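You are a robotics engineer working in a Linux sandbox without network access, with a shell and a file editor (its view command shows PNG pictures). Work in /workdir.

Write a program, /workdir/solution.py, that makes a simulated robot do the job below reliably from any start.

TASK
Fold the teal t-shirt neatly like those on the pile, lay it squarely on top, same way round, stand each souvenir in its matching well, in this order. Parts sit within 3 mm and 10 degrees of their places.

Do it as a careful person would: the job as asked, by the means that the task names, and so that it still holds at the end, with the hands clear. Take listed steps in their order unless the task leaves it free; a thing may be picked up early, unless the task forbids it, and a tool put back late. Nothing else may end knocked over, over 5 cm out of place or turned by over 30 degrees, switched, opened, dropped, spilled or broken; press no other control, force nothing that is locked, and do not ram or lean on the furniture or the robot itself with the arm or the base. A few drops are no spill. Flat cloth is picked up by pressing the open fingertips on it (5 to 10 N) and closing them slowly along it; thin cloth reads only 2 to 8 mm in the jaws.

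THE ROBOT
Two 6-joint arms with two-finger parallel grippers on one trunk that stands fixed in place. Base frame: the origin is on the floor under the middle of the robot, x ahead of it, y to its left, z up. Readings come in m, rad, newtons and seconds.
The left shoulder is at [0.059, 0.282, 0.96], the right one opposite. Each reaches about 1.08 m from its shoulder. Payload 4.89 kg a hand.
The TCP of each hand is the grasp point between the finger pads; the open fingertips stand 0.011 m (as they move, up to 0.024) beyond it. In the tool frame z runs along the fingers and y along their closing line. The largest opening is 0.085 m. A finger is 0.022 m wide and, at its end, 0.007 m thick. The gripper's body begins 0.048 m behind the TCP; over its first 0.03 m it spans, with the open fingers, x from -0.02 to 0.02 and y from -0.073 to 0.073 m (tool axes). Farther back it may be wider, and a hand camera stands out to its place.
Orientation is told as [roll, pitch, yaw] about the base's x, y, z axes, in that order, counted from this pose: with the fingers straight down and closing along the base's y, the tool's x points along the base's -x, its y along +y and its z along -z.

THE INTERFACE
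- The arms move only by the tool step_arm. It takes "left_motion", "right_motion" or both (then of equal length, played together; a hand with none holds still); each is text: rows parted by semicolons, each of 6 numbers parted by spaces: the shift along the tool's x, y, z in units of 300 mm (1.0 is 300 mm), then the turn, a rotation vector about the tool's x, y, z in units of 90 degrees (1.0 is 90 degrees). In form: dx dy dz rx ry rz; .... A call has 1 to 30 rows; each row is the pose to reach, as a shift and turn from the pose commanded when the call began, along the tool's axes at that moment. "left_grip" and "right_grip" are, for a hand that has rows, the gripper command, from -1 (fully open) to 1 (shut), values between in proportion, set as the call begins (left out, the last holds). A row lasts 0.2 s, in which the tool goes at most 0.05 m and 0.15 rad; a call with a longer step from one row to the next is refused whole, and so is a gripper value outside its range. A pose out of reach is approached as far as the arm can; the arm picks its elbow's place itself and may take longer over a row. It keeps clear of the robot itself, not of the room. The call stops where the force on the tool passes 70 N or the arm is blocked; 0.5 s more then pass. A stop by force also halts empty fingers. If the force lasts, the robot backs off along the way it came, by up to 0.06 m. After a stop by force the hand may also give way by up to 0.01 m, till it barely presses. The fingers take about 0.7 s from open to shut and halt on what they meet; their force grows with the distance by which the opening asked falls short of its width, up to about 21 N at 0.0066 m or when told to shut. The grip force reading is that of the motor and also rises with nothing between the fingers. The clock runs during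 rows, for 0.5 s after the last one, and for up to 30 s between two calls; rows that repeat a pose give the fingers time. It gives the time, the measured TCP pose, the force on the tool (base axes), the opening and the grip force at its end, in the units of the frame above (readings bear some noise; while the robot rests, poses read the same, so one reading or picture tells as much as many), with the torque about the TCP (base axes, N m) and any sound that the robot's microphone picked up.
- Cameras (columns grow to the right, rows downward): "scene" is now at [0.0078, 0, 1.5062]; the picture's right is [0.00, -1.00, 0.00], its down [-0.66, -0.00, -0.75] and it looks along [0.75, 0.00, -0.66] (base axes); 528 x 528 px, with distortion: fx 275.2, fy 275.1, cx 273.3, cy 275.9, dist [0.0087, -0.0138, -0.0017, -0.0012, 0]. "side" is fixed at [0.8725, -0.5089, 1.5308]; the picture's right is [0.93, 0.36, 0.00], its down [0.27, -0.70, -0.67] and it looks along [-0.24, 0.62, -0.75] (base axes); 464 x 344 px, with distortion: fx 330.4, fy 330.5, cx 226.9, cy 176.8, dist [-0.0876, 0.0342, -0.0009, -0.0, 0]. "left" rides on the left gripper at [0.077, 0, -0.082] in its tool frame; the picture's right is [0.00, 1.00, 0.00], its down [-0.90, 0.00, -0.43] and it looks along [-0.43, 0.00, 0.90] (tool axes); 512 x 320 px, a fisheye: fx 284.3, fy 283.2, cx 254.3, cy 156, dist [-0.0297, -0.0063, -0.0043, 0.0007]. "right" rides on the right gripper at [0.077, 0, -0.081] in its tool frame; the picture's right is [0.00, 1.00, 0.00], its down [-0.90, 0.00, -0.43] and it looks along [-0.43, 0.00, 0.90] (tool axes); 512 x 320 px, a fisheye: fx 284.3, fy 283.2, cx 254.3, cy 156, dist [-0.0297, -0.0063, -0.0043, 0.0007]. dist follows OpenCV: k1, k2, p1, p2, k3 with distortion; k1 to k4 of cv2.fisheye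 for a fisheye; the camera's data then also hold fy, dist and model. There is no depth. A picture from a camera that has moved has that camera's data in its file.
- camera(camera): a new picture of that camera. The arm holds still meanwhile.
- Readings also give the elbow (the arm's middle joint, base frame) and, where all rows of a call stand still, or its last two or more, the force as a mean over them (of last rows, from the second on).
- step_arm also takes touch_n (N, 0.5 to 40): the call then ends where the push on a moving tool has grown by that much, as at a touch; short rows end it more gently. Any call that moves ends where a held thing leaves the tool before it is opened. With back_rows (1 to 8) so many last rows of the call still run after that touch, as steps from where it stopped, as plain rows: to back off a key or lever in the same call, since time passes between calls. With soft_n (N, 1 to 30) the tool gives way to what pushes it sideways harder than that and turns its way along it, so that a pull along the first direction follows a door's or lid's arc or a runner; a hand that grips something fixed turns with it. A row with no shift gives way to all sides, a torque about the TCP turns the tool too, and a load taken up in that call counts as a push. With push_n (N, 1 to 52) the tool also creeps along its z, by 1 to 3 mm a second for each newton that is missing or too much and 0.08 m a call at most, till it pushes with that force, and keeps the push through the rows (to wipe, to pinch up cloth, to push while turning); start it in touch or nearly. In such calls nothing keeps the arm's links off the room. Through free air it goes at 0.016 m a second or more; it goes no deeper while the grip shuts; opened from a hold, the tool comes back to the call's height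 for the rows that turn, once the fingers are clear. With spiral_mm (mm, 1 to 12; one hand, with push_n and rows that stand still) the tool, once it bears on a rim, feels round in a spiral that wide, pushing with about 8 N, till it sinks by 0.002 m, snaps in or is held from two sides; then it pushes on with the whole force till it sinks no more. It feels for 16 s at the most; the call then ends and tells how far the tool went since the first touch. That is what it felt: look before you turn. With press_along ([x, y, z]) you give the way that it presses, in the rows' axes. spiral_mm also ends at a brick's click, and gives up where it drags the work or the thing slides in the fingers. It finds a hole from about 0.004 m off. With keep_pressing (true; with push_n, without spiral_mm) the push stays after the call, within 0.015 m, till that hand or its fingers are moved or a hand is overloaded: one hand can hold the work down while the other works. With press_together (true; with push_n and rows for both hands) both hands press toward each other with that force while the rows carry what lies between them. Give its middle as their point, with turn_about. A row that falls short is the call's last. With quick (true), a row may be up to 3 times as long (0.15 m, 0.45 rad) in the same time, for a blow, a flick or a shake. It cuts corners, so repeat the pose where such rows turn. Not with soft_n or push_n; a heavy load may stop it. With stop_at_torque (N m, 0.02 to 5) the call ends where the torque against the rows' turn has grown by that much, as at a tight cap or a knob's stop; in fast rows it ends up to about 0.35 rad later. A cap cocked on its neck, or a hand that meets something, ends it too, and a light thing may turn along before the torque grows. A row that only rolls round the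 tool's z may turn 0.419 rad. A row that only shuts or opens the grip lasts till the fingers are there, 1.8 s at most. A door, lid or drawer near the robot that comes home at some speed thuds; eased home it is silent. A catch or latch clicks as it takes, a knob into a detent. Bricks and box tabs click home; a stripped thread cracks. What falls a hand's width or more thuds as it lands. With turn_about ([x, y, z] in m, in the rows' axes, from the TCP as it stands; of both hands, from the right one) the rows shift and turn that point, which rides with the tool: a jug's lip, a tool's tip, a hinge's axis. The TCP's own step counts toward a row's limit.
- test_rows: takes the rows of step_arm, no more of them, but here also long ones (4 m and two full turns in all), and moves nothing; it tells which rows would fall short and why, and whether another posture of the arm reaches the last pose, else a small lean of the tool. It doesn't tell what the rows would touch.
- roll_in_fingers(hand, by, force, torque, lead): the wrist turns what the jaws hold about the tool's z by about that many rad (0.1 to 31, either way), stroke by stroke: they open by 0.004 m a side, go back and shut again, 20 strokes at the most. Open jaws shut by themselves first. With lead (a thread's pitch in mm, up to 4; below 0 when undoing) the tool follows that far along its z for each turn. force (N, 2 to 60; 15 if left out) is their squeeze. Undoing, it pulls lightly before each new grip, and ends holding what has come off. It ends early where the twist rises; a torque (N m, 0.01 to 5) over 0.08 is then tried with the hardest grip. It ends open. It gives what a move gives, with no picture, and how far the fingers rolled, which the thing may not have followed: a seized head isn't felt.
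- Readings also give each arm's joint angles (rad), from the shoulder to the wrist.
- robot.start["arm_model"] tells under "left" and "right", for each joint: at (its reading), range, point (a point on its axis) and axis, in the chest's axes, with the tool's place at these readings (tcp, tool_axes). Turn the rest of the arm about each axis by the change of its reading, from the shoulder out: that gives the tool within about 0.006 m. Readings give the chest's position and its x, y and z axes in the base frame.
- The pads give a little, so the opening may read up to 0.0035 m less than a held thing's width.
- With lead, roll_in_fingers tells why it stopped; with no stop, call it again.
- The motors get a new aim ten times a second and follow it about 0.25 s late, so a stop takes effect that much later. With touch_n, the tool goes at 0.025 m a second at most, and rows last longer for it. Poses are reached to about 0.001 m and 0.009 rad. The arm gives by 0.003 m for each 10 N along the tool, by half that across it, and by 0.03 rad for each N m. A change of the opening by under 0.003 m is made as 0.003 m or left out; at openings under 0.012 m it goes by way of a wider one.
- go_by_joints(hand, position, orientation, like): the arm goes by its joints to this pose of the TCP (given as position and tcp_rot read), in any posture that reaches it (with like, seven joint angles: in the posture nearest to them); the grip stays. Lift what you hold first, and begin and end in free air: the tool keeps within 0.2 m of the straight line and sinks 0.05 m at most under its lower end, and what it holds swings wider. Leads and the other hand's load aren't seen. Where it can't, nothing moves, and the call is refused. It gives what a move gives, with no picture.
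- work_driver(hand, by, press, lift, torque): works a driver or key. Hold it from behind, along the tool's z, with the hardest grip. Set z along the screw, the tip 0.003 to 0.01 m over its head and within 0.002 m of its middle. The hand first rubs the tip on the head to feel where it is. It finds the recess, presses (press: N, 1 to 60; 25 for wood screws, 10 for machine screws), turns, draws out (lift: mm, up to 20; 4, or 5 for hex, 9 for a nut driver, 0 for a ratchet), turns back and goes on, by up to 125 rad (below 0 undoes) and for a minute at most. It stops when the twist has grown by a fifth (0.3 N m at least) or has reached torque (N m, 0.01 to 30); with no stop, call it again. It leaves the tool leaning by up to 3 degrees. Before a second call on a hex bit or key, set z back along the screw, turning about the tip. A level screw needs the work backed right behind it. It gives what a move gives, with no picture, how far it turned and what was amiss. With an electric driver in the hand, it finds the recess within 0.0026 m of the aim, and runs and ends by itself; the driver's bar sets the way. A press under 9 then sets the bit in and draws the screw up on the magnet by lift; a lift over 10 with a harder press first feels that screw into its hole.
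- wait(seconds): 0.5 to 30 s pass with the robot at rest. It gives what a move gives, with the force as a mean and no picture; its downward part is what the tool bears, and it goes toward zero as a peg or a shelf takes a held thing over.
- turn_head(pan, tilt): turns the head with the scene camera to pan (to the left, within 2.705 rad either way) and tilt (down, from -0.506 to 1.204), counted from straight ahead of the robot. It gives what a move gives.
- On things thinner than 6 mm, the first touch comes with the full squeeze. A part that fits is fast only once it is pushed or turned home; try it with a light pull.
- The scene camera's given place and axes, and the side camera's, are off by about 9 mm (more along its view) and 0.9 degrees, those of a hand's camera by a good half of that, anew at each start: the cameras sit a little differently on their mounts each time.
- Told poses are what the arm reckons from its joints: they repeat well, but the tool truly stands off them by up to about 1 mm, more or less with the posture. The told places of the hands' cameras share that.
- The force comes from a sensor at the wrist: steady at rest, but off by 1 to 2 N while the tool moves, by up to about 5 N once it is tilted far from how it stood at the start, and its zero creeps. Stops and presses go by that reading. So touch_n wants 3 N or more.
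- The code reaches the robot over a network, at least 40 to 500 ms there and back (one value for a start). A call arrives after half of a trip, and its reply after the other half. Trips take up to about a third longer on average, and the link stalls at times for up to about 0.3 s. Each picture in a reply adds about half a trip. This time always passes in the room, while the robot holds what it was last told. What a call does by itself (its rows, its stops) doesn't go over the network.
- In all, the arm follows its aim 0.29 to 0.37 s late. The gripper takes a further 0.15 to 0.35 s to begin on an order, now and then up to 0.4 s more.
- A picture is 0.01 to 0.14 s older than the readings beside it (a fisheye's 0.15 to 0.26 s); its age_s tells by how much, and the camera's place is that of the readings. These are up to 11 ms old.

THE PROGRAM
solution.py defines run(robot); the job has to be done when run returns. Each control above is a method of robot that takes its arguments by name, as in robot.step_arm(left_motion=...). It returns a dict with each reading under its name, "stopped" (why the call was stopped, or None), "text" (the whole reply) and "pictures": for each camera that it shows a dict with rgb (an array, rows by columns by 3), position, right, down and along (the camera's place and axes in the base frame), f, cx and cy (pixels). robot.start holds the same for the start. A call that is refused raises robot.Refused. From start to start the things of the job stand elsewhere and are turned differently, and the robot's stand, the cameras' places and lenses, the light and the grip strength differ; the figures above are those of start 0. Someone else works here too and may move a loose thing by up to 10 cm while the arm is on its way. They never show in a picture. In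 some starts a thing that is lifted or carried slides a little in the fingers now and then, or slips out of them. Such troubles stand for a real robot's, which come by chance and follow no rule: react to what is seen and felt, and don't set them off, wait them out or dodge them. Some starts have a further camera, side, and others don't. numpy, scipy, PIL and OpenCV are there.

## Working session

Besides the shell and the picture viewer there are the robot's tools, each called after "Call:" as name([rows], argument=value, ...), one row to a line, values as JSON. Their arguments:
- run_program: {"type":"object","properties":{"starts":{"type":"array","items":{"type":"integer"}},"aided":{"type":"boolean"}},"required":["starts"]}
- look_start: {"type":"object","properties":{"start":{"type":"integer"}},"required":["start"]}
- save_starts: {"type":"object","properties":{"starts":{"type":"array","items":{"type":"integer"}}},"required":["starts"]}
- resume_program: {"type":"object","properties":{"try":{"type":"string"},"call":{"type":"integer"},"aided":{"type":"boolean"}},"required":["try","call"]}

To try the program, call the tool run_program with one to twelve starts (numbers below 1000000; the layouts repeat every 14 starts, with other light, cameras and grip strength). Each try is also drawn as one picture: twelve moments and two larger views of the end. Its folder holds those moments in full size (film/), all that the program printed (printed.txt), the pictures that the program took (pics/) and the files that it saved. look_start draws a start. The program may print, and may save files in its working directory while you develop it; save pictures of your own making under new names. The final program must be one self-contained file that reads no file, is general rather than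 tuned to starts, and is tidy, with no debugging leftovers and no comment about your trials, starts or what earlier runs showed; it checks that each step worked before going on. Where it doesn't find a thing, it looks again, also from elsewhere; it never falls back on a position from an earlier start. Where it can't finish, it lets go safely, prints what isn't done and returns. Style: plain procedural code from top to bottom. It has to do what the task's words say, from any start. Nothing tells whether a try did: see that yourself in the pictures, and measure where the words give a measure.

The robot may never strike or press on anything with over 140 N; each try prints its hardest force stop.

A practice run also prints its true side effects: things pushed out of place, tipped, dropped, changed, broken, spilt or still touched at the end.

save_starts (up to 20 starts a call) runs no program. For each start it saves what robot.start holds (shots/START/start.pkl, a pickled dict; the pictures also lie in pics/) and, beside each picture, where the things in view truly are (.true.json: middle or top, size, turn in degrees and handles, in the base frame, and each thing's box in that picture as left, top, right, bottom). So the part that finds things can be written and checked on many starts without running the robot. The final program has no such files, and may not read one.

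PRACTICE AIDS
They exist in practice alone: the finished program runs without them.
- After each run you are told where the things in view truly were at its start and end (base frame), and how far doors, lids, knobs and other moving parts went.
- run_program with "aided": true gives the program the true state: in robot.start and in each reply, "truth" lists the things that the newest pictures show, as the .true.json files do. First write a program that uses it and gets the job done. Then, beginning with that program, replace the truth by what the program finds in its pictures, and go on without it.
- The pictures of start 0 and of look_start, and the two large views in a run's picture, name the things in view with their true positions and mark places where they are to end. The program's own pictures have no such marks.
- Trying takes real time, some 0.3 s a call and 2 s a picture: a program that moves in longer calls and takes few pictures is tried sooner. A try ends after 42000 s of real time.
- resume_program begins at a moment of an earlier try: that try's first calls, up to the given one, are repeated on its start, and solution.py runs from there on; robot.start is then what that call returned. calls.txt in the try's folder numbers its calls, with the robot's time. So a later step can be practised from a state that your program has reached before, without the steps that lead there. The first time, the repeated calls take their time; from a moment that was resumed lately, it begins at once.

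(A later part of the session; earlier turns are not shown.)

Call:
run_program(starts=[16,17,18,19,20,21,22,23,24,25,26,27], aided=true)

```text
start 16: the program ran to its end; ended at 439 s after 283 calls; force stops 0; side effects: none; picture: runs/019_start16/film.png
truly, at the start (base frame, m): teal t-shirt middle [0.873, -0.325, 0.766], its own corners (two of the hem, then the upper outer ends) [[0.825, -0.36, 0.746], [0.84, -0.308, 0.742], [0.891, -0.355, 0.741], [0.838, -0.183, 0.747]], the middle of its top edge [0.904, -0.278, 0.742], 20% lying open; souvenir stand middle [0.934, 0.164, 0.747], turned -143.0 degrees; white souvenir pawn middle [0.77, -0.024, 0.762], turned -117.0 degrees; yellow souvenir cube middle [0.857, -0.127, 0.752], turned 142.0 degrees; red souvenir house middle [0.676, 0.246, 0.758], turned -102.0 degrees; purple souvenir tower middle [0.791, 0.022, 0.767], turned -4.0 degrees; orange souvenir vase middle [0.773, 0.111, 0.763], turned -160.0 degrees
truly, at the end (base frame, m): teal t-shirt middle [0.843, -0.616, 0.795], its own corners (two of the hem, then the upper outer ends) [[0.941, -0.562, 0.786], [0.973, -0.6, 0.788], [0.863, -0.601, 0.798], [0.891, -0.572, 0.803]], the middle of its top edge [0.953, -0.574, 0.799], 27% lying open; souvenir stand middle [0.93, 0.162, 0.747], turned -141.0 degrees; white souvenir pawn middle [0.975, 0.14, 0.77], turned -72.0 degrees; yellow souvenir cube middle [0.94, 0.111, 0.76], turned 129.0 degrees; red souvenir house middle [0.931, 0.162, 0.766], turned -141.0 degrees; purple souvenir tower middle [0.919, 0.211, 0.775], turned 38.0 degrees; orange souvenir vase middle [0.883, 0.182, 0.771], turned -158.0 degrees; folded teal t-shirt middle [0.849, -0.617, 0.771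], turned -65.0 degrees
t 439.1 ['house', 'cube', 'vase', 'pawn', 'tower']

start 17: the program ran to its end; ended at 534 s after 287 calls; force stops 0; side effects: none; picture: runs/019_start17/film.png
truly, at the start (base frame, m): teal t-shirt middle [0.753, -0.377, 0.766], its own corners (two of the hem, then the upper outer ends) [[0.693, -0.38, 0.746], [0.734, -0.345, 0.742], [0.75, -0.412, 0.741], [0.801, -0.239, 0.747]], the middle of its top edge [0.804, -0.355, 0.742], 20% lying open; souvenir stand middle [0.933, 0.16, 0.747], turned -130.0 degrees; white souvenir pawn middle [0.686, 0.164, 0.762], turned -30.0 degrees; yellow souvenir cube middle [0.819, -0.02, 0.752], turned 137.0 degrees; red souvenir house middle [0.707, 0.067, 0.758], turned -5.0 degrees; purple souvenir tower middle [0.745, 0.243, 0.767], turned 96.0 degrees; orange souvenir vase middle [0.723, -0.155, 0.763], turned -95.0 degrees; folded teal t-shirt middle [0.781, -0.614, 0.771], turned -82.0 degrees; folded teal t-shirt middle [0.795, -0.614, 0.75], turned -84.0 degrees
truly, at the end (base frame, m): teal t-shirt middle [0.78, -0.612, 0.801], its own corners (two of the hem, then the upper outer ends) [[0.845, -0.555, 0.783], [0.87, -0.675, 0.788], [0.855, -0.593, 0.794], [0.857, -0.581, 0.782]], the middle of its top edge [0.907, -0.598, 0.771], 24% lying open; souvenir stand middle [0.932, 0.158, 0.747], turned -129.0 degrees; white souvenir pawn middle [0.981, 0.146, 0.77], turned 15.0 degrees; yellow souvenir cube middle [0.951, 0.112, 0.76], turned 141.0 degrees; red souvenir house middle [0.932, 0.158, 0.766], turned 51.0 degrees; purple souvenir tower middle [0.91, 0.204, 0.775], turned 51.0 degrees; orange souvenir vase middle [0.881, 0.168, 0.771], turned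 -119.0 degrees; folded teal t-shirt middle [0.776, -0.616, 0.771], turned -83.0 degrees; folded teal t-shirt middle [0.79, -0.614, 0.75], turned -86.0 degrees
t 534.3 ['house', 'cube', 'vase', 'pawn', 'tower']

start 18: the program ran to its end; ended at 474 s after 276 calls; force stops 0; side effects: none; picture: runs/019_start18/film.png
truly, at the start (base frame, m): teal t-shirt middle [0.742, -0.218, 0.766], its own corners (two of the hem, then the upper outer ends) [[0.685, -0.236, 0.746], [0.716, -0.192, 0.742], [0.748, -0.253, 0.741], [0.755, -0.073, 0.747]], the middle of its top edge [0.786, -0.184, 0.742], 20% lying open; souvenir stand middle [0.774, 0.062, 0.747], turned 11.0 degrees; white souvenir pawn middle [0.856, 0.294, 0.762], turned 96.0 degrees; yellow souvenir cube middle [0.687, 0.196, 0.752], turned -104.0 degrees; red souvenir house middle [0.925, 0.181, 0.758], turned -4.0 degrees; purple souvenir tower middle [0.923, -0.034, 0.767], turned -161.0 degrees; orange souvenir vase middle [0.614, 0.033, 0.763], turned 38.0 degrees
truly, at the end (base frame, m): teal t-shirt middle [0.854, -0.571, 0.795], its own corners (two of the hem, then the upper outer ends) [[0.946, -0.47, 0.783], [0.942, -0.596, 0.799], [0.92, -0.575, 0.79], [0.927, -0.545, 0.798]], the middle of its top edge [0.979, -0.578, 0.772], 30% lying open; souvenir stand middle [0.771, 0.062, 0.747], turned 11.0 degrees; white souvenir pawn middle [0.741, 0.102, 0.77], turned 108.0 degrees; yellow souvenir cube middle [0.786, 0.11, 0.76], turned -80.0 degrees; red souvenir house middle [0.771, 0.062, 0.766], turned 11.0 degrees; purple souvenir tower middle [0.758, 0.014, 0.775], turned -168.0 degrees; orange souvenir vase middle [0.803, 0.022, 0.771], turned 49.0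 degrees; folded teal t-shirt middle [0.847, -0.577, 0.771], turned -85.0 degrees; folded teal t-shirt middle [0.862, -0.576, 0.75], turned -88.0 degrees
t 473.5 ['house', 'cube', 'vase', 'pawn', 'tower']

start 19: the program ran to its end; ended at 492 s after 300 calls; force stops 0; side effects: none; picture: runs/019_start19/film.png
truly, at the start (base frame, m): teal t-shirt middle [0.836, -0.254, 0.766], its own corners (two of the hem, then the upper outer ends) [[0.779, -0.273, 0.746], [0.809, -0.228, 0.742], [0.843, -0.288, 0.741], [0.846, -0.109, 0.747]], the middle of its top edge [0.879, -0.219, 0.742], 21% lying open; souvenir stand middle [0.927, 0.188, 0.747], turned -145.0 degrees; white souvenir pawn middle [0.689, 0.013, 0.762], turned -130.0 degrees; yellow souvenir cube middle [0.709, 0.223, 0.752], turned 115.0 degrees; red souvenir house middle [0.786, 0.151, 0.758], turned -64.0 degrees; purple souvenir tower middle [0.72, 0.13, 0.767], turned -17.0 degrees; orange souvenir vase middle [0.65, 0.092, 0.763], turned 89.0 degrees
truly, at the end (base frame, m): teal t-shirt middle [0.856, -0.649, 0.794], its own corners (two of the hem, then the upper outer ends) [[0.969, -0.551, 0.787], [0.996, -0.677, 0.778], [0.919, -0.635, 0.789], [0.892, -0.611, 0.788]], the middle of its top edge [0.969, -0.623, 0.792], 30% lying open; souvenir stand middle [0.924, 0.19, 0.747], turned -145.0 degrees; white souvenir pawn middle [0.967, 0.165, 0.77], turned -76.0 degrees; yellow souvenir cube middle [0.929, 0.139, 0.76], turned 124.0 degrees; red souvenir house middle [0.924, 0.19, 0.766], turned -145.0 degrees; purple souvenir tower middle [0.916, 0.24, 0.775], turned -54.0 degrees; orange souvenir vase middle [0.878, 0.213, 0.771], turned 86.0 degrees
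t 491.6 ['house', 'cube', 'vase', 'pawn', 'tower']

start 20: the program ran to its end; ended at 469 s after 283 calls; force stops 0; side effects: none; picture: runs/019_start20/film.png
truly, at the start (base frame, m): teal t-shirt middle [0.754, -0.257, 0.766], its own corners (two of the hem, then the upper outer ends) [[0.713, -0.301, 0.746], [0.719, -0.247, 0.742], [0.777, -0.284, 0.741], [0.695, -0.124, 0.747]], the middle of its top edge [0.776, -0.206, 0.742], 20% lying open; souvenir stand middle [0.897, 0.117, 0.747], turned 65.0 degrees; white souvenir pawn middle [0.736, 0.244, 0.762], turned -51.0 degrees; yellow souvenir cube middle [0.808, 0.228, 0.752], turned 91.0 degrees; red souvenir house middle [0.641, 0.013, 0.758], turned -78.0 degrees; purple souvenir tower middle [0.657, 0.287, 0.767], turned -132.0 degrees; orange souvenir vase middle [0.642, 0.14, 0.763], turned 129.0 degrees
truly, at the end (base frame, m): teal t-shirt middle [0.821, -0.519, 0.796], its own corners (two of the hem, then the upper outer ends) [[0.961, -0.545, 0.78], [0.888, -0.621, 0.785], [0.856, -0.546, 0.796], [0.892, -0.538, 0.8]], the middle of its top edge [0.91, -0.589, 0.794], 28% lying open; souvenir stand middle [0.892, 0.121, 0.747], turned 66.0 degrees; white souvenir pawn middle [0.84, 0.119, 0.77], turned -57.0 degrees; yellow souvenir cube middle [0.861, 0.162, 0.76], turned 67.0 degrees; red souvenir house middle [0.891, 0.121, 0.766], turned -114.0 degrees; purple souvenir tower middle [0.924, 0.083, 0.775], turned -114.0 degrees; orange souvenir vase middle [0.942, 0.124, 0.771], turned 153.0 degrees; folded teal t-shirt middle [0.824, -0.515, 0.771], turned -119.0 degrees; folded teal t-shirt middle [0.83, -0.52, 0.75], turned -121.0 degrees
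t 468.5 ['house', 'cube', 'vase', 'pawn', 'tower']

start 21: the program ran to its end; ended at 488 s after 286 calls; force stops 0; side effects: none; picture: runs/019_start21/film.png
truly, at the start (base frame, m): teal t-shirt middle [0.835, -0.301, 0.766], its own corners (two of the hem, then the upper outer ends) [[0.785, -0.334, 0.746], [0.802, -0.283, 0.742], [0.851, -0.332, 0.741], [0.805, -0.158, 0.747]], the middle of its top edge [0.867, -0.255, 0.742], 20% lying open; souvenir stand middle [0.894, 0.064, 0.747], turned 99.0 degrees; white souvenir pawn middle [0.864, -0.193, 0.762], turned -167.0 degrees; yellow souvenir cube middle [0.727, 0.041, 0.752], turned 64.0 degrees; red souvenir house middle [0.684, 0.149, 0.758], turned -83.0 degrees; purple souvenir tower middle [0.738, 0.204, 0.767], turned 44.0 degrees; orange souvenir vase middle [0.753, -0.107, 0.763], turned -84.0 degrees
truly, at the end (base frame, m): teal t-shirt middle [0.742, -0.746, 0.8], its own corners (two of the hem, then the upper outer ends) [[0.84, -0.715, 0.794], [0.863, -0.743, 0.787], [0.812, -0.763, 0.8], [0.809, -0.729, 0.805]], the middle of its top edge [0.86, -0.743, 0.792], 22% lying open; souvenir stand middle [0.89, 0.065, 0.747], turned 98.0 degrees; white souvenir pawn middle [0.848, 0.036, 0.77], turned -160.0 degrees; yellow souvenir cube middle [0.842, 0.083, 0.76], turned 99.0 degrees; red souvenir house middle [0.89, 0.066, 0.766], turned -82.0 degrees; purple souvenir tower middle [0.938, 0.05, 0.775], turned 98.0 degrees; orange souvenir vase middle [0.931, 0.094, 0.771], turned -73.0 degrees
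t 487.9 ['house', 'cube', 'vase', 'pawn', 'tower']

start 22: the program ran to its end; ended at 442 s after 276 calls; force stops 0; side effects: none; picture: runs/019_start22/film.png
truly, at the start (base frame, m): teal t-shirt middle [0.85, -0.216, 0.766], its own corners (two of the hem, then the upper outer ends) [[0.805, -0.255, 0.746], [0.815, -0.202, 0.742], [0.87, -0.245, 0.741], [0.803, -0.078, 0.747]], the middle of its top edge [0.876, -0.167, 0.742], 20% lying open; souvenir stand middle [0.823, 0.086, 0.747], turned -4.0 degrees; white souvenir pawn middle [0.82, 0.266, 0.762], turned 59.0 degrees; yellow souvenir cube middle [0.883, 0.304, 0.752], turned 54.0 degrees; red souvenir house middle [0.711, 0.308, 0.758], turned -83.0 degrees; purple souvenir tower middle [0.64, 0.168, 0.767], turned 102.0 degrees; orange souvenir vase middle [0.636, 0.23, 0.763], turned 82.0 degrees; folded teal t-shirt middle [0.745, -0.529, 0.771], turned -77.0 degrees; folded teal t-shirt middle [0.758, -0.528, 0.75], turned -80.0 degrees
truly, at the end (base frame, m): teal t-shirt middle [0.736, -0.533, 0.795], its own corners (two of the hem, then the upper outer ends) [[0.845, -0.491, 0.79], [0.871, -0.563, 0.791], [0.788, -0.538, 0.797], [0.786, -0.515, 0.793]], the middle of its top edge [0.852, -0.513, 0.804], 28% lying open; souvenir stand middle [0.822, 0.09, 0.747], turned -4.0 degrees; white souvenir pawn middle [0.803, 0.133, 0.772], turned 57.0 degrees; yellow souvenir cube middle [0.85, 0.133, 0.76], turned 85.0 degrees; red souvenir house middle [0.821, 0.089, 0.766], turned -4.0 degrees; purple souvenir tower middle [0.797, 0.047, 0.775], turned 86.0 degrees; orange souvenir vase middle [0.842, 0.044, 0.771], turned 82.0 degrees; folded teal t-shirt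 middle [0.738, -0.533, 0.771], turned -79.0 degrees; folded teal t-shirt middle [0.754, -0.528, 0.75], turned -82.0 degrees
t 441.9 ['house', 'cube', 'vase', 'pawn', 'tower']

start 23: the program ran to its end; ended at 455 s after 272 calls; force stops 0; side effects: none; picture: runs/019_start23/film.png
truly, at the start (base frame, m): teal t-shirt middle [0.826, -0.127, 0.766], its own corners (two of the hem, then the upper outer ends) [[0.766, -0.125, 0.746], [0.81, -0.094, 0.742], [0.821, -0.162, 0.741], [0.886, 0.006, 0.747]], the middle of its top edge [0.879, -0.109, 0.742], 20% lying open; souvenir stand middle [0.845, 0.183, 0.747], turned -108.0 degrees; white souvenir pawn middle [0.733, 0.337, 0.762], turned -16.0 degrees; yellow souvenir cube middle [0.638, 0.005, 0.752], turned -35.0 degrees; red souvenir house middle [0.721, 0.276, 0.758], turned -120.0 degrees; purple souvenir tower middle [0.63, 0.242, 0.767], turned 35.0 degrees; orange souvenir vase middle [0.826, 0.339, 0.763], turned -170.0 degrees; folded teal t-shirt middle [0.854, -0.488, 0.771], turned -58.0 degrees; folded teal t-shirt middle [0.866, -0.489, 0.75], turned -60.0 degrees
truly, at the end (base frame, m): teal t-shirt middle [0.849, -0.487, 0.798], its own corners (two of the hem, then the upper outer ends) [[0.899, -0.434, 0.813], [0.967, -0.501, 0.79], [0.909, -0.465, 0.791], [0.899, -0.44, 0.806]], the middle of its top edge [0.947, -0.421, 0.782], 26% lying open; souvenir stand middle [0.846, 0.182, 0.747], turned -108.0 degrees; white souvenir pawn middle [0.894, 0.189, 0.77], turned -11.0 degrees; yellow souvenir cube middle [0.881, 0.145, 0.76], turned -18.0 degrees; red souvenir house middle [0.846, 0.182, 0.766], turned -107.0 degrees; purple souvenir tower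 middle [0.809, 0.216, 0.775], turned 72.0 degrees; orange souvenir vase middle [0.794, 0.173, 0.771], turned 177.0 degrees; folded teal t-shirt middle [0.854, -0.49, 0.771], turned -60.0 degrees; folded teal t-shirt middle [0.865, -0.489, 0.75], turned -62.0 degrees
t 454.6 ['house', 'cube', 'vase', 'pawn', 'tower']

start 24: the program ran to its end; ended at 482 s after 289 calls; force stops 0; side effects: none; picture: runs/019_start24/film.png
truly, at the start (base frame, m): teal t-shirt middle [0.825, -0.372, 0.766], its own corners (two of the hem, then the upper outer ends) [[0.767, -0.389, 0.746], [0.799, -0.345, 0.742], [0.83, -0.407, 0.741], [0.841, -0.227, 0.747]], the middle of its top edge [0.869, -0.339, 0.742], 20% lying open; souvenir stand middle [0.869, 0.124, 0.747], turned 100.0 degrees; white souvenir pawn middle [0.857, -0.002, 0.762], turned -74.0 degrees; yellow souvenir cube middle [0.611, -0.056, 0.752], turned 96.0 degrees; red souvenir house middle [0.747, 0.219, 0.758], turned 76.0 degrees; purple souvenir tower middle [0.666, 0.046, 0.767], turned 58.0 degrees; orange souvenir vase middle [0.637, 0.136, 0.763], turned 144.0 degrees
truly, at the end (base frame, m): teal t-shirt middle [0.861, -0.621, 0.797], its own corners (two of the hem, then the upper outer ends) [[0.98, -0.587, 0.78], [0.961, -0.65, 0.795], [0.9, -0.583, 0.811], [0.919, -0.584, 0.812]], the middle of its top edge [0.98, -0.604, 0.796], 26% lying open; souvenir stand middle [0.862, 0.128, 0.747], turned 100.0 degrees; white souvenir pawn middle [0.822, 0.099, 0.77], turned -75.0 degrees; yellow souvenir cube middle [0.815, 0.144, 0.76], turned 100.0 degrees; red souvenir house middle [0.863, 0.128, 0.766], turned 100.0 degrees; purple souvenir tower middle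 [0.91, 0.113, 0.775], turned 100.0 degrees; orange souvenir vase middle [0.903, 0.16, 0.771], turned 145.0 degrees
t 481.9 ['house', 'cube', 'vase', 'pawn', 'tower']

start 25: the program ran to its end; ended at 573 s after 305 calls; force stops 0; side effects: none; picture: runs/019_start25/film.png
truly, at the start (base frame, m): teal t-shirt middle [0.748, -0.418, 0.766], its own corners (two of the hem, then the upper outer ends) [[0.689, -0.425, 0.746], [0.727, -0.387, 0.742], [0.749, -0.453, 0.741], [0.787, -0.277, 0.747]], the middle of its top edge [0.798, -0.392, 0.742], 21% lying open; souvenir stand middle [0.858, -0.077, 0.747], turned 115.0 degrees; white souvenir pawn middle [0.664, 0.009, 0.762], turned -45.0 degrees; yellow souvenir cube middle [1.024, 0.005, 0.752], turned -155.0 degrees; red souvenir house middle [0.732, -0.113, 0.758], turned -95.0 degrees; purple souvenir tower middle [0.612, -0.113, 0.767], turned -46.0 degrees; orange souvenir vase middle [0.806, 0.099, 0.763], turned 23.0 degrees
truly, at the end (base frame, m): teal t-shirt middle [0.814, -0.705, 0.796], its own corners (two of the hem, then the upper outer ends) [[0.926, -0.669, 0.787], [0.954, -0.747, 0.794], [0.867, -0.704, 0.788], [0.867, -0.676, 0.795]], the middle of its top edge [0.923, -0.68, 0.797], 27% lying open; souvenir stand middle [0.855, -0.076, 0.747], turned 117.0 degrees; white souvenir pawn middle [0.826, -0.117, 0.77], turned -26.0 degrees; yellow souvenir cube middle [0.804, -0.075, 0.76], turned -153.0 degrees; red souvenir house middle [0.855, -0.076, 0.766], turned 117.0 degrees; purple souvenir tower middle [0.905, -0.075, 0.775], turned -63.0 degrees; orange souvenir vase middle [0.884, -0.035, 0.771], turned 57.0 degrees
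t 573.3 ['house', 'cube', 'vase', 'pawn', 'tower']

start 26: the program ran to its end; ended at 459 s after 278 calls; force stops 0; side effects: none; picture: runs/019_start26/film.png
truly, at the start (base frame, m): teal t-shirt middle [0.767, -0.253, 0.766], its own corners (two of the hem, then the upper outer ends) [[0.714, -0.283, 0.746], [0.735, -0.233, 0.742], [0.78, -0.285, 0.741], [0.748, -0.108, 0.747]], the middle of its top edge [0.802, -0.21, 0.742], 20% lying open; souvenir stand middle [0.92, 0.2, 0.747], turned -39.0 degrees; white souvenir pawn middle [0.876, 0.046, 0.762], turned -68.0 degrees; yellow souvenir cube middle [0.681, 0.136, 0.752], turned -98.0 degrees; red souvenir house middle [0.647, 0.21, 0.758], turned -144.0 degrees; purple souvenir tower middle [0.702, 0.182, 0.767], turned -83.0 degrees; orange souvenir vase middle [0.755, 0.185, 0.763], turned 159.0 degrees
truly, at the end (base frame, m): teal t-shirt middle [0.773, -0.628, 0.799], its own corners (two of the hem, then the upper outer ends) [[0.862, -0.556, 0.782], [0.856, -0.655, 0.791], [0.841, -0.636, 0.789], [0.856, -0.577, 0.792]], the middle of its top edge [0.897, -0.637, 0.77], 26% lying open; souvenir stand middle [0.919, 0.2, 0.747], turned -38.0 degrees; white souvenir pawn middle [0.93, 0.249, 0.77], turned -67.0 degrees; yellow souvenir cube middle [0.965, 0.221, 0.76], turned -38.0 degrees; red souvenir house middle [0.92, 0.199, 0.766], turned 142.0 degrees; purple souvenir tower middle [0.875, 0.177, 0.775], turned -38.0 degrees; orange souvenir vase middle [0.911, 0.15, 0.771], turned 172.0 degrees; folded teal t-shirt middle [0.76, -0.633, 0.771], turned -81.0 degrees; folded teal t-shirt middle [0.777, -0.629, 0.75], turned -83.0 degrees
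t 458.5 ['house', 'cube', 'vase', 'pawn', 'tower']

start 27: the program ran to its end; ended at 510 s after 284 calls; force stops 0; side effects: none; picture: runs/019_start27/film.png
truly, at the start (base frame, m): teal t-shirt middle [0.72, -0.195, 0.766], its own corners (two of the hem, then the upper outer ends) [[0.668, -0.224, 0.746], [0.689, -0.175, 0.742], [0.734, -0.228, 0.741], [0.703, -0.05, 0.747]], the middle of its top edge [0.756, -0.153, 0.742], 20% lying open; souvenir stand middle [0.918, 0.205, 0.747], turned 13.0 degrees; white souvenir pawn middle [0.794, 0.245, 0.762], turned 153.0 degrees; yellow souvenir cube middle [0.721, 0.106, 0.752], turned 10.0 degrees; red souvenir house middle [0.714, 0.003, 0.758], turned -34.0 degrees; purple souvenir tower middle [0.788, 0.05, 0.767], turned -107.0 degrees; orange souvenir vase middle [0.707, 0.22, 0.763], turned 45.0 degrees
truly, at the end (base frame, m): teal t-shirt middle [0.845, -0.599, 0.797], its own corners (two of the hem, then the upper outer ends) [[0.986, -0.603, 0.777], [0.895, -0.673, 0.805], [0.883, -0.647, 0.798], [0.894, -0.625, 0.789]], the middle of its top edge [0.95, -0.658, 0.784], 29% lying open; souvenir stand middle [0.919, 0.205, 0.747], turned 13.0 degrees; white souvenir pawn middle [0.888, 0.244, 0.77], turned 138.0 degrees; yellow souvenir cube middle [0.932, 0.254, 0.76], turned 14.0 degrees; red souvenir house middle [0.918, 0.205, 0.766], turned 13.0 degrees; purple souvenir tower middle [0.908, 0.156, 0.775], turned -76.0 degrees; orange souvenir vase middle [0.953, 0.167, 0.771], turned 96.0 degrees; folded teal t-shirt middle [0.839, -0.596, 0.771], turned -117.0 degrees; folded teal t-shirt middle [0.846, -0.601, 0.75], turned -117.0 degrees
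t 510.3 ['house', 'cube', 'vase', 'pawn', 'tower']
```

```bash
cd /workdir; for d in runs/019_*; do echo -n "$(basename $d) $(grep -h variant $d/log.txt | cut -d' ' -f3-) | "; done; echo; python3 dev/onpile.py '019_*'
```

```text
019_start16 1 1 False | 019_start17 2 0 True | 019_start18 3 1 True | 019_start19 11 1 True | 019_start20 5 1 False | 019_start21 10 0 True | 019_start22 3 1 True | 019_start23 7 1 True | 019_start24 3 1 True | 019_start25 9 1 False | 019_start26 6 0 True | 019_start27 7 1 True | 
019_start16 h0 [0.106, 0.01, 0.786] h1 [0.118, -0.038, 0.787] n [0.112, -0.006, 0.799] top 0.818
019_start17 h0 [0.075, 0.051, 0.783] h1 [0.085, -0.071, 0.788] n [0.131, 0.001, 0.772] top 0.831
019_start18 h0 [0.109, 0.097, 0.784] h1 [0.092, -0.029, 0.799] n [0.13, -0.014, 0.773] top 0.818
019_start19 h0 [0.136, 0.06, 0.787] h1 [0.13, -0.068, 0.779] n [0.117, -0.009, 0.793] top 0.813
019_start20 h0 [0.131, 0.045, 0.78] h1 [0.106, -0.059, 0.785] n [0.109, -0.02, 0.795] top 0.82
019_start21 h0 [0.105, 0.012, 0.793] h1 [0.123, -0.02, 0.787] n [0.119, -0.019, 0.793] top 0.825
019_start22 h0 [0.113, 0.021, 0.79] h1 [0.124, -0.055, 0.791] n [0.115, -0.002, 0.805] top 0.822
019_start23 h0 [0.064, 0.023, 0.813] h1 [0.088, -0.07, 0.791] n [0.112, 0.01, 0.782] top 0.825
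019_start24 h0 [0.119, 0.016, 0.78] h1 [0.09, -0.044, 0.795] n [0.115, -0.002, 0.797] top 0.823
019_start25 h0 [0.111, 0.016, 0.787] h1 [0.122, -0.067, 0.794] n [0.104, 0.006, 0.798] top 0.82
019_start26 h0 [0.109, 0.064, 0.782] h1 [0.09, -0.033, 0.792] n [0.132, -0.021, 0.771] top 0.834
019_start27 h0 [0.134, 0.06, 0.778] h1 [0.084, -0.044, 0.806] n [0.127, -0.005, 0.784] top 0.821
```

View /workdir/v/a.png

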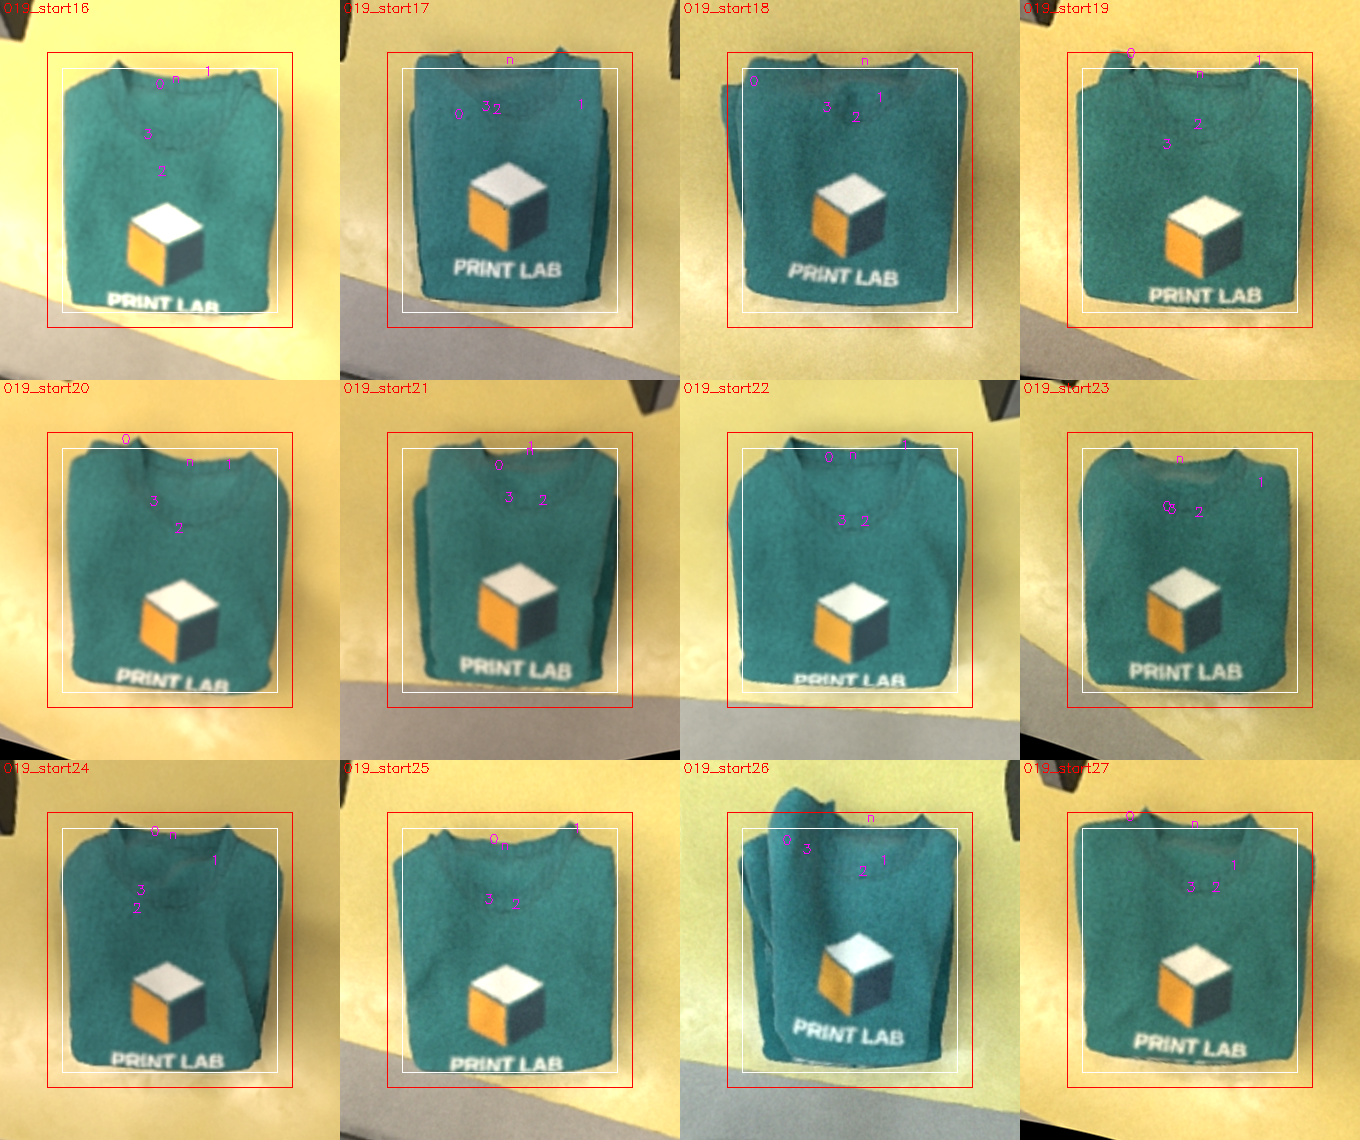

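```bash
cd /workdir && mkdir -p old/src019 && cp src/* old/src019/ && wc -l src/* && cat dev/main_full.py && cat dev/build.sh
```

```text
  228 src/a_base.py
  175 src/b_vision.py
  219 src/c_things.py
  403 src/d_carry.py
  103 src/e_pile.py
  246 src/f_cloth.py
  196 src/g_fold.py
   87 src/h_job.py
   49 src/z_dev.py
 1706 total
LP = [0.5346, 0.6668, 0.5821, 0.556, 0.683, 0.5193, 0.5957, 0.5092, 0.6646, 0.629, 0.5397, 0.6048]
def variants():
    k = int(np.argmin(np.abs(np.array(LP) - state['robot'].start['left_position'][0])))
    DEV.update(small=k % 2, diagonal=k % 4 > 1); log('variant', k, DEV['small'], DEV['diagonal'])
_run = run
def run(robot):
    try: _run(robot); print('t', state['reading']['t'], state['seated'])
    except Exception as e:
        log(traceback.format_exc()); print('CRASH', DEV['tag'], repr(e))
#!/bin/bash
# dev/build.sh MAIN : dev build
cd /workdir; cat src/[a-y]_*.py src/z_dev.py "$@" > solution.py; python3 -c "import ast;ast.parse(open('/workdir/solution.py').read())"
```

```bash
cd /workdir && cat src/a_base.py src/b_vision.py
```

```text
"""Fold the teal t-shirt, lay it on the pile and stand the souvenirs in their wells.

The middle of the table is cleared first. The shirt is opened out by its corners, laid face down
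and folded with both hands. The pile is slid within reach of both hands for the packet, then pile
and stand go back where they were and the souvenirs are set into their wells.
"""
from itertools import product

import cv2
import numpy as np
from scipy.ndimage import binary_fill_holes
from scipy.spatial.transform import Rotation

HANDS = ('left', 'right')
OTHER = {'left': 'right', 'right': 'left'}
SIDE = {'left': 1, 'right': -1}
AHEAD, LEFT, UP = np.eye(3)
FINGERS_DOWN = np.diag([-1.0, 1.0, -1.0])
WIDE = 0.085
TABLE = 0.74

state = {}


class Setback(Exception):
    """A step did not work out."""


# ---------------------------------------------------------------- geometry

def vec(*values):
    return np.array(values, float)


def unit(v):
    return np.asarray(v, float) / max(np.linalg.norm(v), 1e-12)


def dist(a, b):
    """Distance as seen from above."""
    return float(np.hypot(a[0] - b[0], a[1] - b[1]))


def level(p, z):
    return vec(p[0], p[1], z)


def heading(angle):
    return vec(np.cos(angle), np.sin(angle), 0)


def bearing(v):
    return float(np.arctan2(v[1], v[0]))


def wrap(angle, period=2 * np.pi):
    return (angle + period / 2) % period - period / 2


def spin(rotvec):
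    return Rotation.from_rotvec(np.asarray(rotvec, float)).as_matrix()


def angle_between(a, b):
    return Rotation.from_matrix(a.T @ b).magnitude()


def down(yaw=0.0, tilt=0.0, roll=0.0):
    """Tool axes with the fingers down, tilted toward the heading `yaw` and closing across it."""
    return Rotation.from_euler('xyz', [roll, -tilt, yaw]).as_matrix() @ FINGERS_DOWN


def blend(a, b, share):
    turn = Rotation.from_matrix(a[1].T @ b[1]).as_rotvec()
    return a[0] + (b[0] - a[0]) * share, a[1] @ spin(turn * share)


def tip_depth(opening):
    """How far the fingertips stand beyond the TCP."""
    return np.sqrt(0.0572 ** 2 - (opening / 2 - 0.0054) ** 2) - 0.0328


def tips_at(point, axes, opening=0.0):
    """The tool pose that puts the fingertips at a point."""
    return np.asarray(point, float) - axes[:, 2] * tip_depth(opening), axes


# ---------------------------------------------------------------- reach

def arm_base(hand):
    return vec(0.06, 0.42 * SIDE[hand], 0.96)


def outward(hand, p):
    return bearing(np.asarray(p) - arm_base(hand))


def posture(hand, p, axes):
    """Stretch of the two long links, the three wrist angles and the height of the forearm's end, with the elbow up."""
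    s, z = -SIDE[hand], axes[:, 2]
    wrist = np.asarray(p) - 0.242 * z - arm_base(hand)
    swing = bearing(wrist) - np.arcsin(np.clip(s * 0.134 / np.hypot(wrist[0], wrist[1]), -1, 1))
    u, v = heading(swing), heading(swing + np.pi / 2)
    link = unit(np.cross(z, v))
    x, y = (wrist - 0.1 * link) @ u, wrist[2] - 0.1 * link[2]
    stretch = np.hypot(x, y)
    elbow = np.arccos(np.clip((stretch ** 2 - 0.425 ** 2 - 0.392 ** 2) / (2 * 0.425 * 0.392), -1, 1))
    shoulder = np.arctan2(x, y) - np.arctan2(0.392 * np.sin(elbow), 0.425 + 0.392 * np.cos(elbow))
    pitch = shoulder + elbow + np.arctan2(link[2], link @ u)
    roll = s * np.arctan2(np.cross(link, -axes[:, 0]) @ z, link @ -axes[:, 0])
    return stretch, pitch, np.arccos(np.clip(s * z @ v, -1, 1)), roll, y + arm_base(hand)[2]


def reachable(hand, p, axes, limit=0.806):
    stretch, pitch, bend, roll, forearm = posture(hand, p, axes)
    joints_allow = -1.05 < pitch < 4.65 and 0.3 < bend < 2.84 and abs(roll) < 2.95
    return 0.2 < stretch < limit and joints_allow and forearm > TABLE + 0.11


def raised(hand, pose, z):
    """The pose lifted toward the height z as far as the arm reaches."""
    for height in np.arange(z, pose[0][2], -0.01):
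        if posture(hand, level(pose[0], height), pose[1])[0] < 0.809:
            return level(pose[0], height), pose[1]
    return pose


def least_tilt(hand, tip, yaw, rise=0.04):
    """The least tilt toward the heading `yaw` with which the fingertips reach a place, or None."""
    for tilt in np.arange(0, 0.8, 0.04):
        if reachable(hand, *tips_at(tip + UP * rise, down(yaw, tilt))):
            return tilt
    return None


# ---------------------------------------------------------------- motion

def call(control, **arguments):
    reply = getattr(state['robot'], control)(**arguments)
    if 'left_position' in reply:
        state['reading'] = reply
    return reply


def measured(hand):
    roll, pitch, yaw = state['reading'][hand + '_tcp_rot']
    return np.array(state['reading'][hand + '_position']), down(yaw, -pitch, roll)


def opening(hand):
    return state['reading'][hand + '_grip_width']


def force(hand):
    return np.array(state['reading'][hand + '_force'])


def aim(hand):
    """The pose that the hand was last sent to."""
    return state['aim'][hand]


def play(paths, grips=None, **options):
    """One call of step_arm through the given poses. Tells whether it ran to its end."""
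    for hand, path in paths.items():
        origin, axes = aim(hand)
        rows = [np.r_[axes.T @ (p - origin) / 0.3, Rotation.from_matrix(axes.T @ r).as_rotvec() / (np.pi / 2)]
                for p, r in path]
        options[hand + '_motion'] = ';'.join(' '.join('%.5f' % value for value in row) for row in rows)
        if grips and hand in grips:
            options[hand + '_grip'] = float(np.clip(1 - 2 * grips[hand] / WIDE, -1, 1))
    reply = call('step_arm', **options)
    done = not reply['stopped'] and 'out of reach' not in reply['text']
    for hand, path in paths.items():
        kept = done and 'push_n' not in options and np.linalg.norm(measured(hand)[0] - path[-1][0]) < 0.02
        state['aim'][hand] = path[-1] if kept else measured(hand)
    check_reply(reply, paths, done)  #D
    return done


def move(ways, speed=0.2, turn=0.7, grips=None, settle=0, **options):
    """Move hands together through poses (hand -> pose or list of poses), in m/s and rad/s."""
    ways = {hand: way if isinstance(way, list) else [way] for hand, way in ways.items()}
    paths = {hand: [aim(hand)] for hand in ways}
    for goals in zip(*ways.values()):
        legs = [(paths[hand][-1], goal) for hand, goal in zip(ways, goals)]
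        seconds = max(max(np.linalg.norm(b[0] - a[0]) / speed, angle_between(a[1], b[1]) / turn) for a, b in legs)
        rows = int(np.ceil(seconds / 0.2 - 1e-4))
        for hand, (a, b) in zip(ways, legs):
            paths[hand] += [blend(a, b, (k + 1) / rows) for k in range(rows)]
    paths = {hand: (path[1:] or path) + path[-1:] * settle for hand, path in paths.items()}
    if speed > 0.24 or turn > 0.74:
        options['quick'] = True
    for first in range(0, len(next(iter(paths.values()))), 30):
        if not play({hand: path[first:first + 30] for hand, path in paths.items()}, grips, **options):
            return False
        grips = None
    return True


def grip(grips, rows=3):
    return play({hand: [aim(hand)] * rows for hand in grips}, grips)


def travel(goals, height=0.86, grips=None, speed=0.35, settle=0):
    """Take hands to poses by going up, across and down, never rolling a wrist through its stop."""
    ways = {}
    for hand, goal in goals.items():
        start, end = raised(hand, aim(hand), height), raised(hand, goal, height)
        middle = blend(start, end, 0.5)
        rolls = [posture(hand, *blend(start, end, s))[3] for s in np.linspace(0, 1, 12)]
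        if np.abs(np.diff(rolls)).max() > 2.0:
            middle = middle[0], middle[1] @ spin(UP * np.pi)
        ways[hand] = [start, within_reach(hand, middle), end, goal]
    return move(ways, speed, 1.3, grips, settle)


def within_reach(hand, pose):
    """The pose drawn back toward the arm's base until the arm reaches it."""
    p, axes = pose
    while posture(hand, p, axes)[0] > 0.81 and dist(p, arm_base(hand)) > 0.5:
        p = p - heading(outward(hand, p)) * 0.01
    return p, axes


def rest_pose(hand):
    return vec(0.55, 0.42 * SIDE[hand], 1.03), down()


# ---------------------------------------------------------------- cameras

def photo(camera):
    """A new picture, with a hand camera's place corrected and the colours prepared."""
    picture = dict(call('camera', camera=camera)['pictures'][camera])
    keep(camera, picture)  #D
    return prepared(camera, picture, measured(camera) if camera in HANDS else None)


def prepared(camera, picture, tool):
    picture['axes'] = np.c_[picture['right'], picture['down'], picture['along']]
    picture['tool'] = tool
    if camera in state['mount']:
        picture = remounted(picture, state['mount'][camera])
    logs = np.log(cv2.GaussianBlur(picture['rgb'].astype(np.float32), (0, 0), 0.8) + 6)
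    red, blue, light = logs[..., 0] - logs[..., 1], logs[..., 2] - logs[..., 1], logs[..., 1]
    table = (blue < -0.3) & (blue > -0.85) & (red > -0.05) & (red < 0.3) & (light > 4.2)
    if table.sum() > 3000 or camera not in state['table_colour']:
        state['table_colour'][camera] = [np.median(channel[table]) for channel in (red, blue, light)]
    picture['red'], picture['blue'], picture['light'] = (
        channel - base for channel, base in zip((red, blue, light), state['table_colour'][camera]))
    return picture


def remounted(picture, error):
    """The picture's data with the camera shifted and turned on its hand."""
    tool = picture['tool'][1]
    return dict(picture, position=picture['position'] + tool @ error[:3], axes=spin(tool @ error[3:]) @ picture['axes'])


def project(picture, points):
    """Pixels of points."""
    x, y, z = np.moveaxis((np.asarray(points, float) - picture['position']) @ picture['axes'], -1, 0)
    k = picture['dist']
    if picture['model'] == 'fisheye':
        r = np.maximum(np.hypot(x, y), 1e-9)
        t = np.minimum(np.arctan2(r, z), 1.5)
        scale = t * np.polyval([k[3], k[2], k[1], k[0], 1], t * t) / r
        u, v = x * scale, y * scale
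    else:
        x, y = x / np.maximum(z, 1e-3), y / np.maximum(z, 1e-3)
        r2 = np.minimum(x * x + y * y, 3.0)
        scale = np.polyval([k[4], k[1], k[0], 1], r2)
        u = x * scale + 2 * k[2] * x * y + k[3] * (r2 + 2 * x * x)
        v = y * scale + k[2] * (r2 + 2 * y * y) + 2 * k[3] * x * y
    return np.stack([picture['f'] * u + picture['cx'], picture['fy'] * v + picture['cy']], -1)


def rays(picture, pixels):
    """Directions of view of pixels."""
    pixels = np.asarray(pixels, float).reshape(-1, 2)
    flat = (pixels - [picture['cx'], picture['cy']]) / [picture['f'], picture['fy']]
    k = np.asarray(picture['dist'], float)
    if picture['model'] == 'fisheye':
        t = r = np.maximum(np.linalg.norm(flat, axis=1), 1e-9)
        for _ in range(8):
            t = r / np.polyval([k[3], k[2], k[1], k[0], 1], t * t)
        local = np.c_[flat * (np.sin(t) / r)[:, None], np.cos(t)]
    else:
        local = np.c_[cv2.undistortPoints(flat[:, None], np.eye(3), k)[:, 0], np.ones(len(flat))]
        local /= np.linalg.norm(local, axis=1)[:, None]
    return local @ picture['axes'].T


def on_level(picture, pixels, z):
    """Where the pixels' rays meet the level plane at the height z."""
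    d = rays(picture, pixels)
    return picture['position'] + d * ((z - picture['position'][2]) / np.minimum(d[:, 2], -1e-3))[:, None]


def sample(image, pixels, outside=0.0):
    """Image values at an array of pixel places."""
    flat = pixels.reshape(-1, pixels.shape[-2], 2).astype(np.float32)
    values = cv2.remap(image.astype(np.float32), flat, None, cv2.INTER_LINEAR, borderValue=outside)
    return values.reshape(pixels.shape[:-1])


def blobs(mask, least):
    """The connected patches of a mask, largest first."""
    count, labels, stats, _ = cv2.connectedComponentsWithStats(mask.astype(np.uint8), connectivity=4)
    order = sorted(range(1, count), key=lambda i: -stats[i, 4])
    return [labels == i for i in order if stats[i, 4] >= least]


def morph(mask, operation, size):
    kernel = cv2.getStructuringElement(cv2.MORPH_ELLIPSE, (size, size))
    return cv2.morphologyEx(mask.astype(np.uint8), operation, kernel) > 0


def at_border(mask):
    return mask[[0, -1]].any() or mask[:, [0, -1]].any()


def pixels_of(mask):
    return np.argwhere(mask)[:, ::-1].astype(float)


def solve(misses, start, guess, spread, tolerance, rounds=4):
    """Robust least squares: parameters near `guess` (by `spread`) that make the misses small."""
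    values = np.array(start, float)
    for _ in range(rounds):
        miss = misses(values)
        slopes = np.stack([(misses(values + step) - miss) * 100 for step in np.diag(spread) / 100], axis=1)
        weighted = slopes.T / (1 + (miss / tolerance) ** 2)
        values -= spread * np.linalg.solve(weighted @ slopes + np.eye(len(values)),
                                           weighted @ miss + (values - guess) / spread)
    return values


def normals_of(points, onward):
    """Unit normals in the picture, to the left of the way from `points` to `onward`."""
    along = (onward - points) / np.linalg.norm(onward - points, axis=1)[:, None]
    return along[:, ::-1] * [1, -1]


def edge_fit(image, outline, start, guess, spread, reaches, least):
    """Move an outline onto the image's edges.

    outline(values) gives pixels on the edges and pixels a little onward, with the light side to the left.
    Returns the values and, for each point of the outline, whether it lies on an edge.
    """
    values = start
    for reach in reaches:
        points, onward = outline(values)
        normals = normals_of(points, onward)
        steps = np.arange(-reach - 1, reach + 1.01, 0.25)
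        profile = sample(image, points[:, None] + normals[:, None] * steps[:, None], np.nan)
        slope, steps = np.nan_to_num(profile[:, 8:] - profile[:, :-8]), steps[4:-4]
        weight = np.maximum(slope - 0.6 * slope.max(axis=1, keepdims=True), 0)
        weight *= np.abs(steps - steps[slope.argmax(axis=1), None]) < 2.5
        edges = points + normals * (weight @ steps / np.maximum(weight.sum(axis=1), 1e-9))[:, None]
        seen = slope.max(axis=1) > least

        def misses(trial):
            return ((outline(trial)[0] - edges) * normals).sum(axis=1) * seen

        values = solve(misses, values, guess, spread, 0.4 * reach)
    return values, seen & (np.abs(misses(values)) < 1.2)


def finger_edges(gap):
    """Points on the fingertips' outline as the hand camera sees it, and points a little onward, in tool axes."""
    tip, x0, x1, points, onward = tip_depth(gap) + 0.0012, 0.0081, -0.0119, [], []
    for s in (-1, 1):
        inner, outer = s * (gap / 2 + 0.0003), s * (gap / 2 + 0.008)
        edges = [((x1, inner, tip - 0.028), (x1, inner, tip - 0.005), 8),
                 ((x1 + 0.003, inner, tip), (x0 - 0.003, inner, tip), 8),
                 ((x0, inner + s * 0.0015, tip), (x0, outer - s * 0.0015, tip), 12),
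                 ((x0, outer, tip - 0.002), (x0, outer, tip - 0.008), 4)]
        for a, b, count in edges:
            points.append(np.linspace(a, b, count))
            onward.append(points[-1] + s * unit(np.subtract(b, a)) * 0.001)
    return np.vstack(points), np.vstack(onward)


def mount_error(picture, gap):
    """How the hand camera sits off its told place, from where it sees its own fingertips."""
    p, axes = picture['tool']
    points, onward = (p + local @ axes.T for local in finger_edges(gap))
    image = cv2.GaussianBlur(picture['rgb'][..., 0].astype(np.float32), (0, 0), 0.6)

    def outline(error):
        moved = remounted(picture, error)
        return project(moved, points), project(moved, onward)

    guess, spread = np.zeros(6), vec(0.004, 0.004, 0.004, 0.004, 0.004, 0.004)
    told, side = outline(guess)[0], 2 * normals_of(*outline(guess))
    shifts = np.mgrid[-40:41, -32:33].reshape(2, -1).T[:, None]
    contrast = np.minimum(sample(image, told + side + shifts) - sample(image, told - side + shifts), 70)
    best = contrast.reshape(len(shifts), 2, -1).sum(axis=2).argmax(axis=0)
    found = told + np.repeat(shifts[best, 0], len(told) // 2, axis=0)
    start = solve(lambda error: (outline(error)[0] - found).ravel() / 4, guess, guess, spread, 50)
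    return edge_fit(image, outline, start, guess, spread, (5, 3, 2), 15)
```

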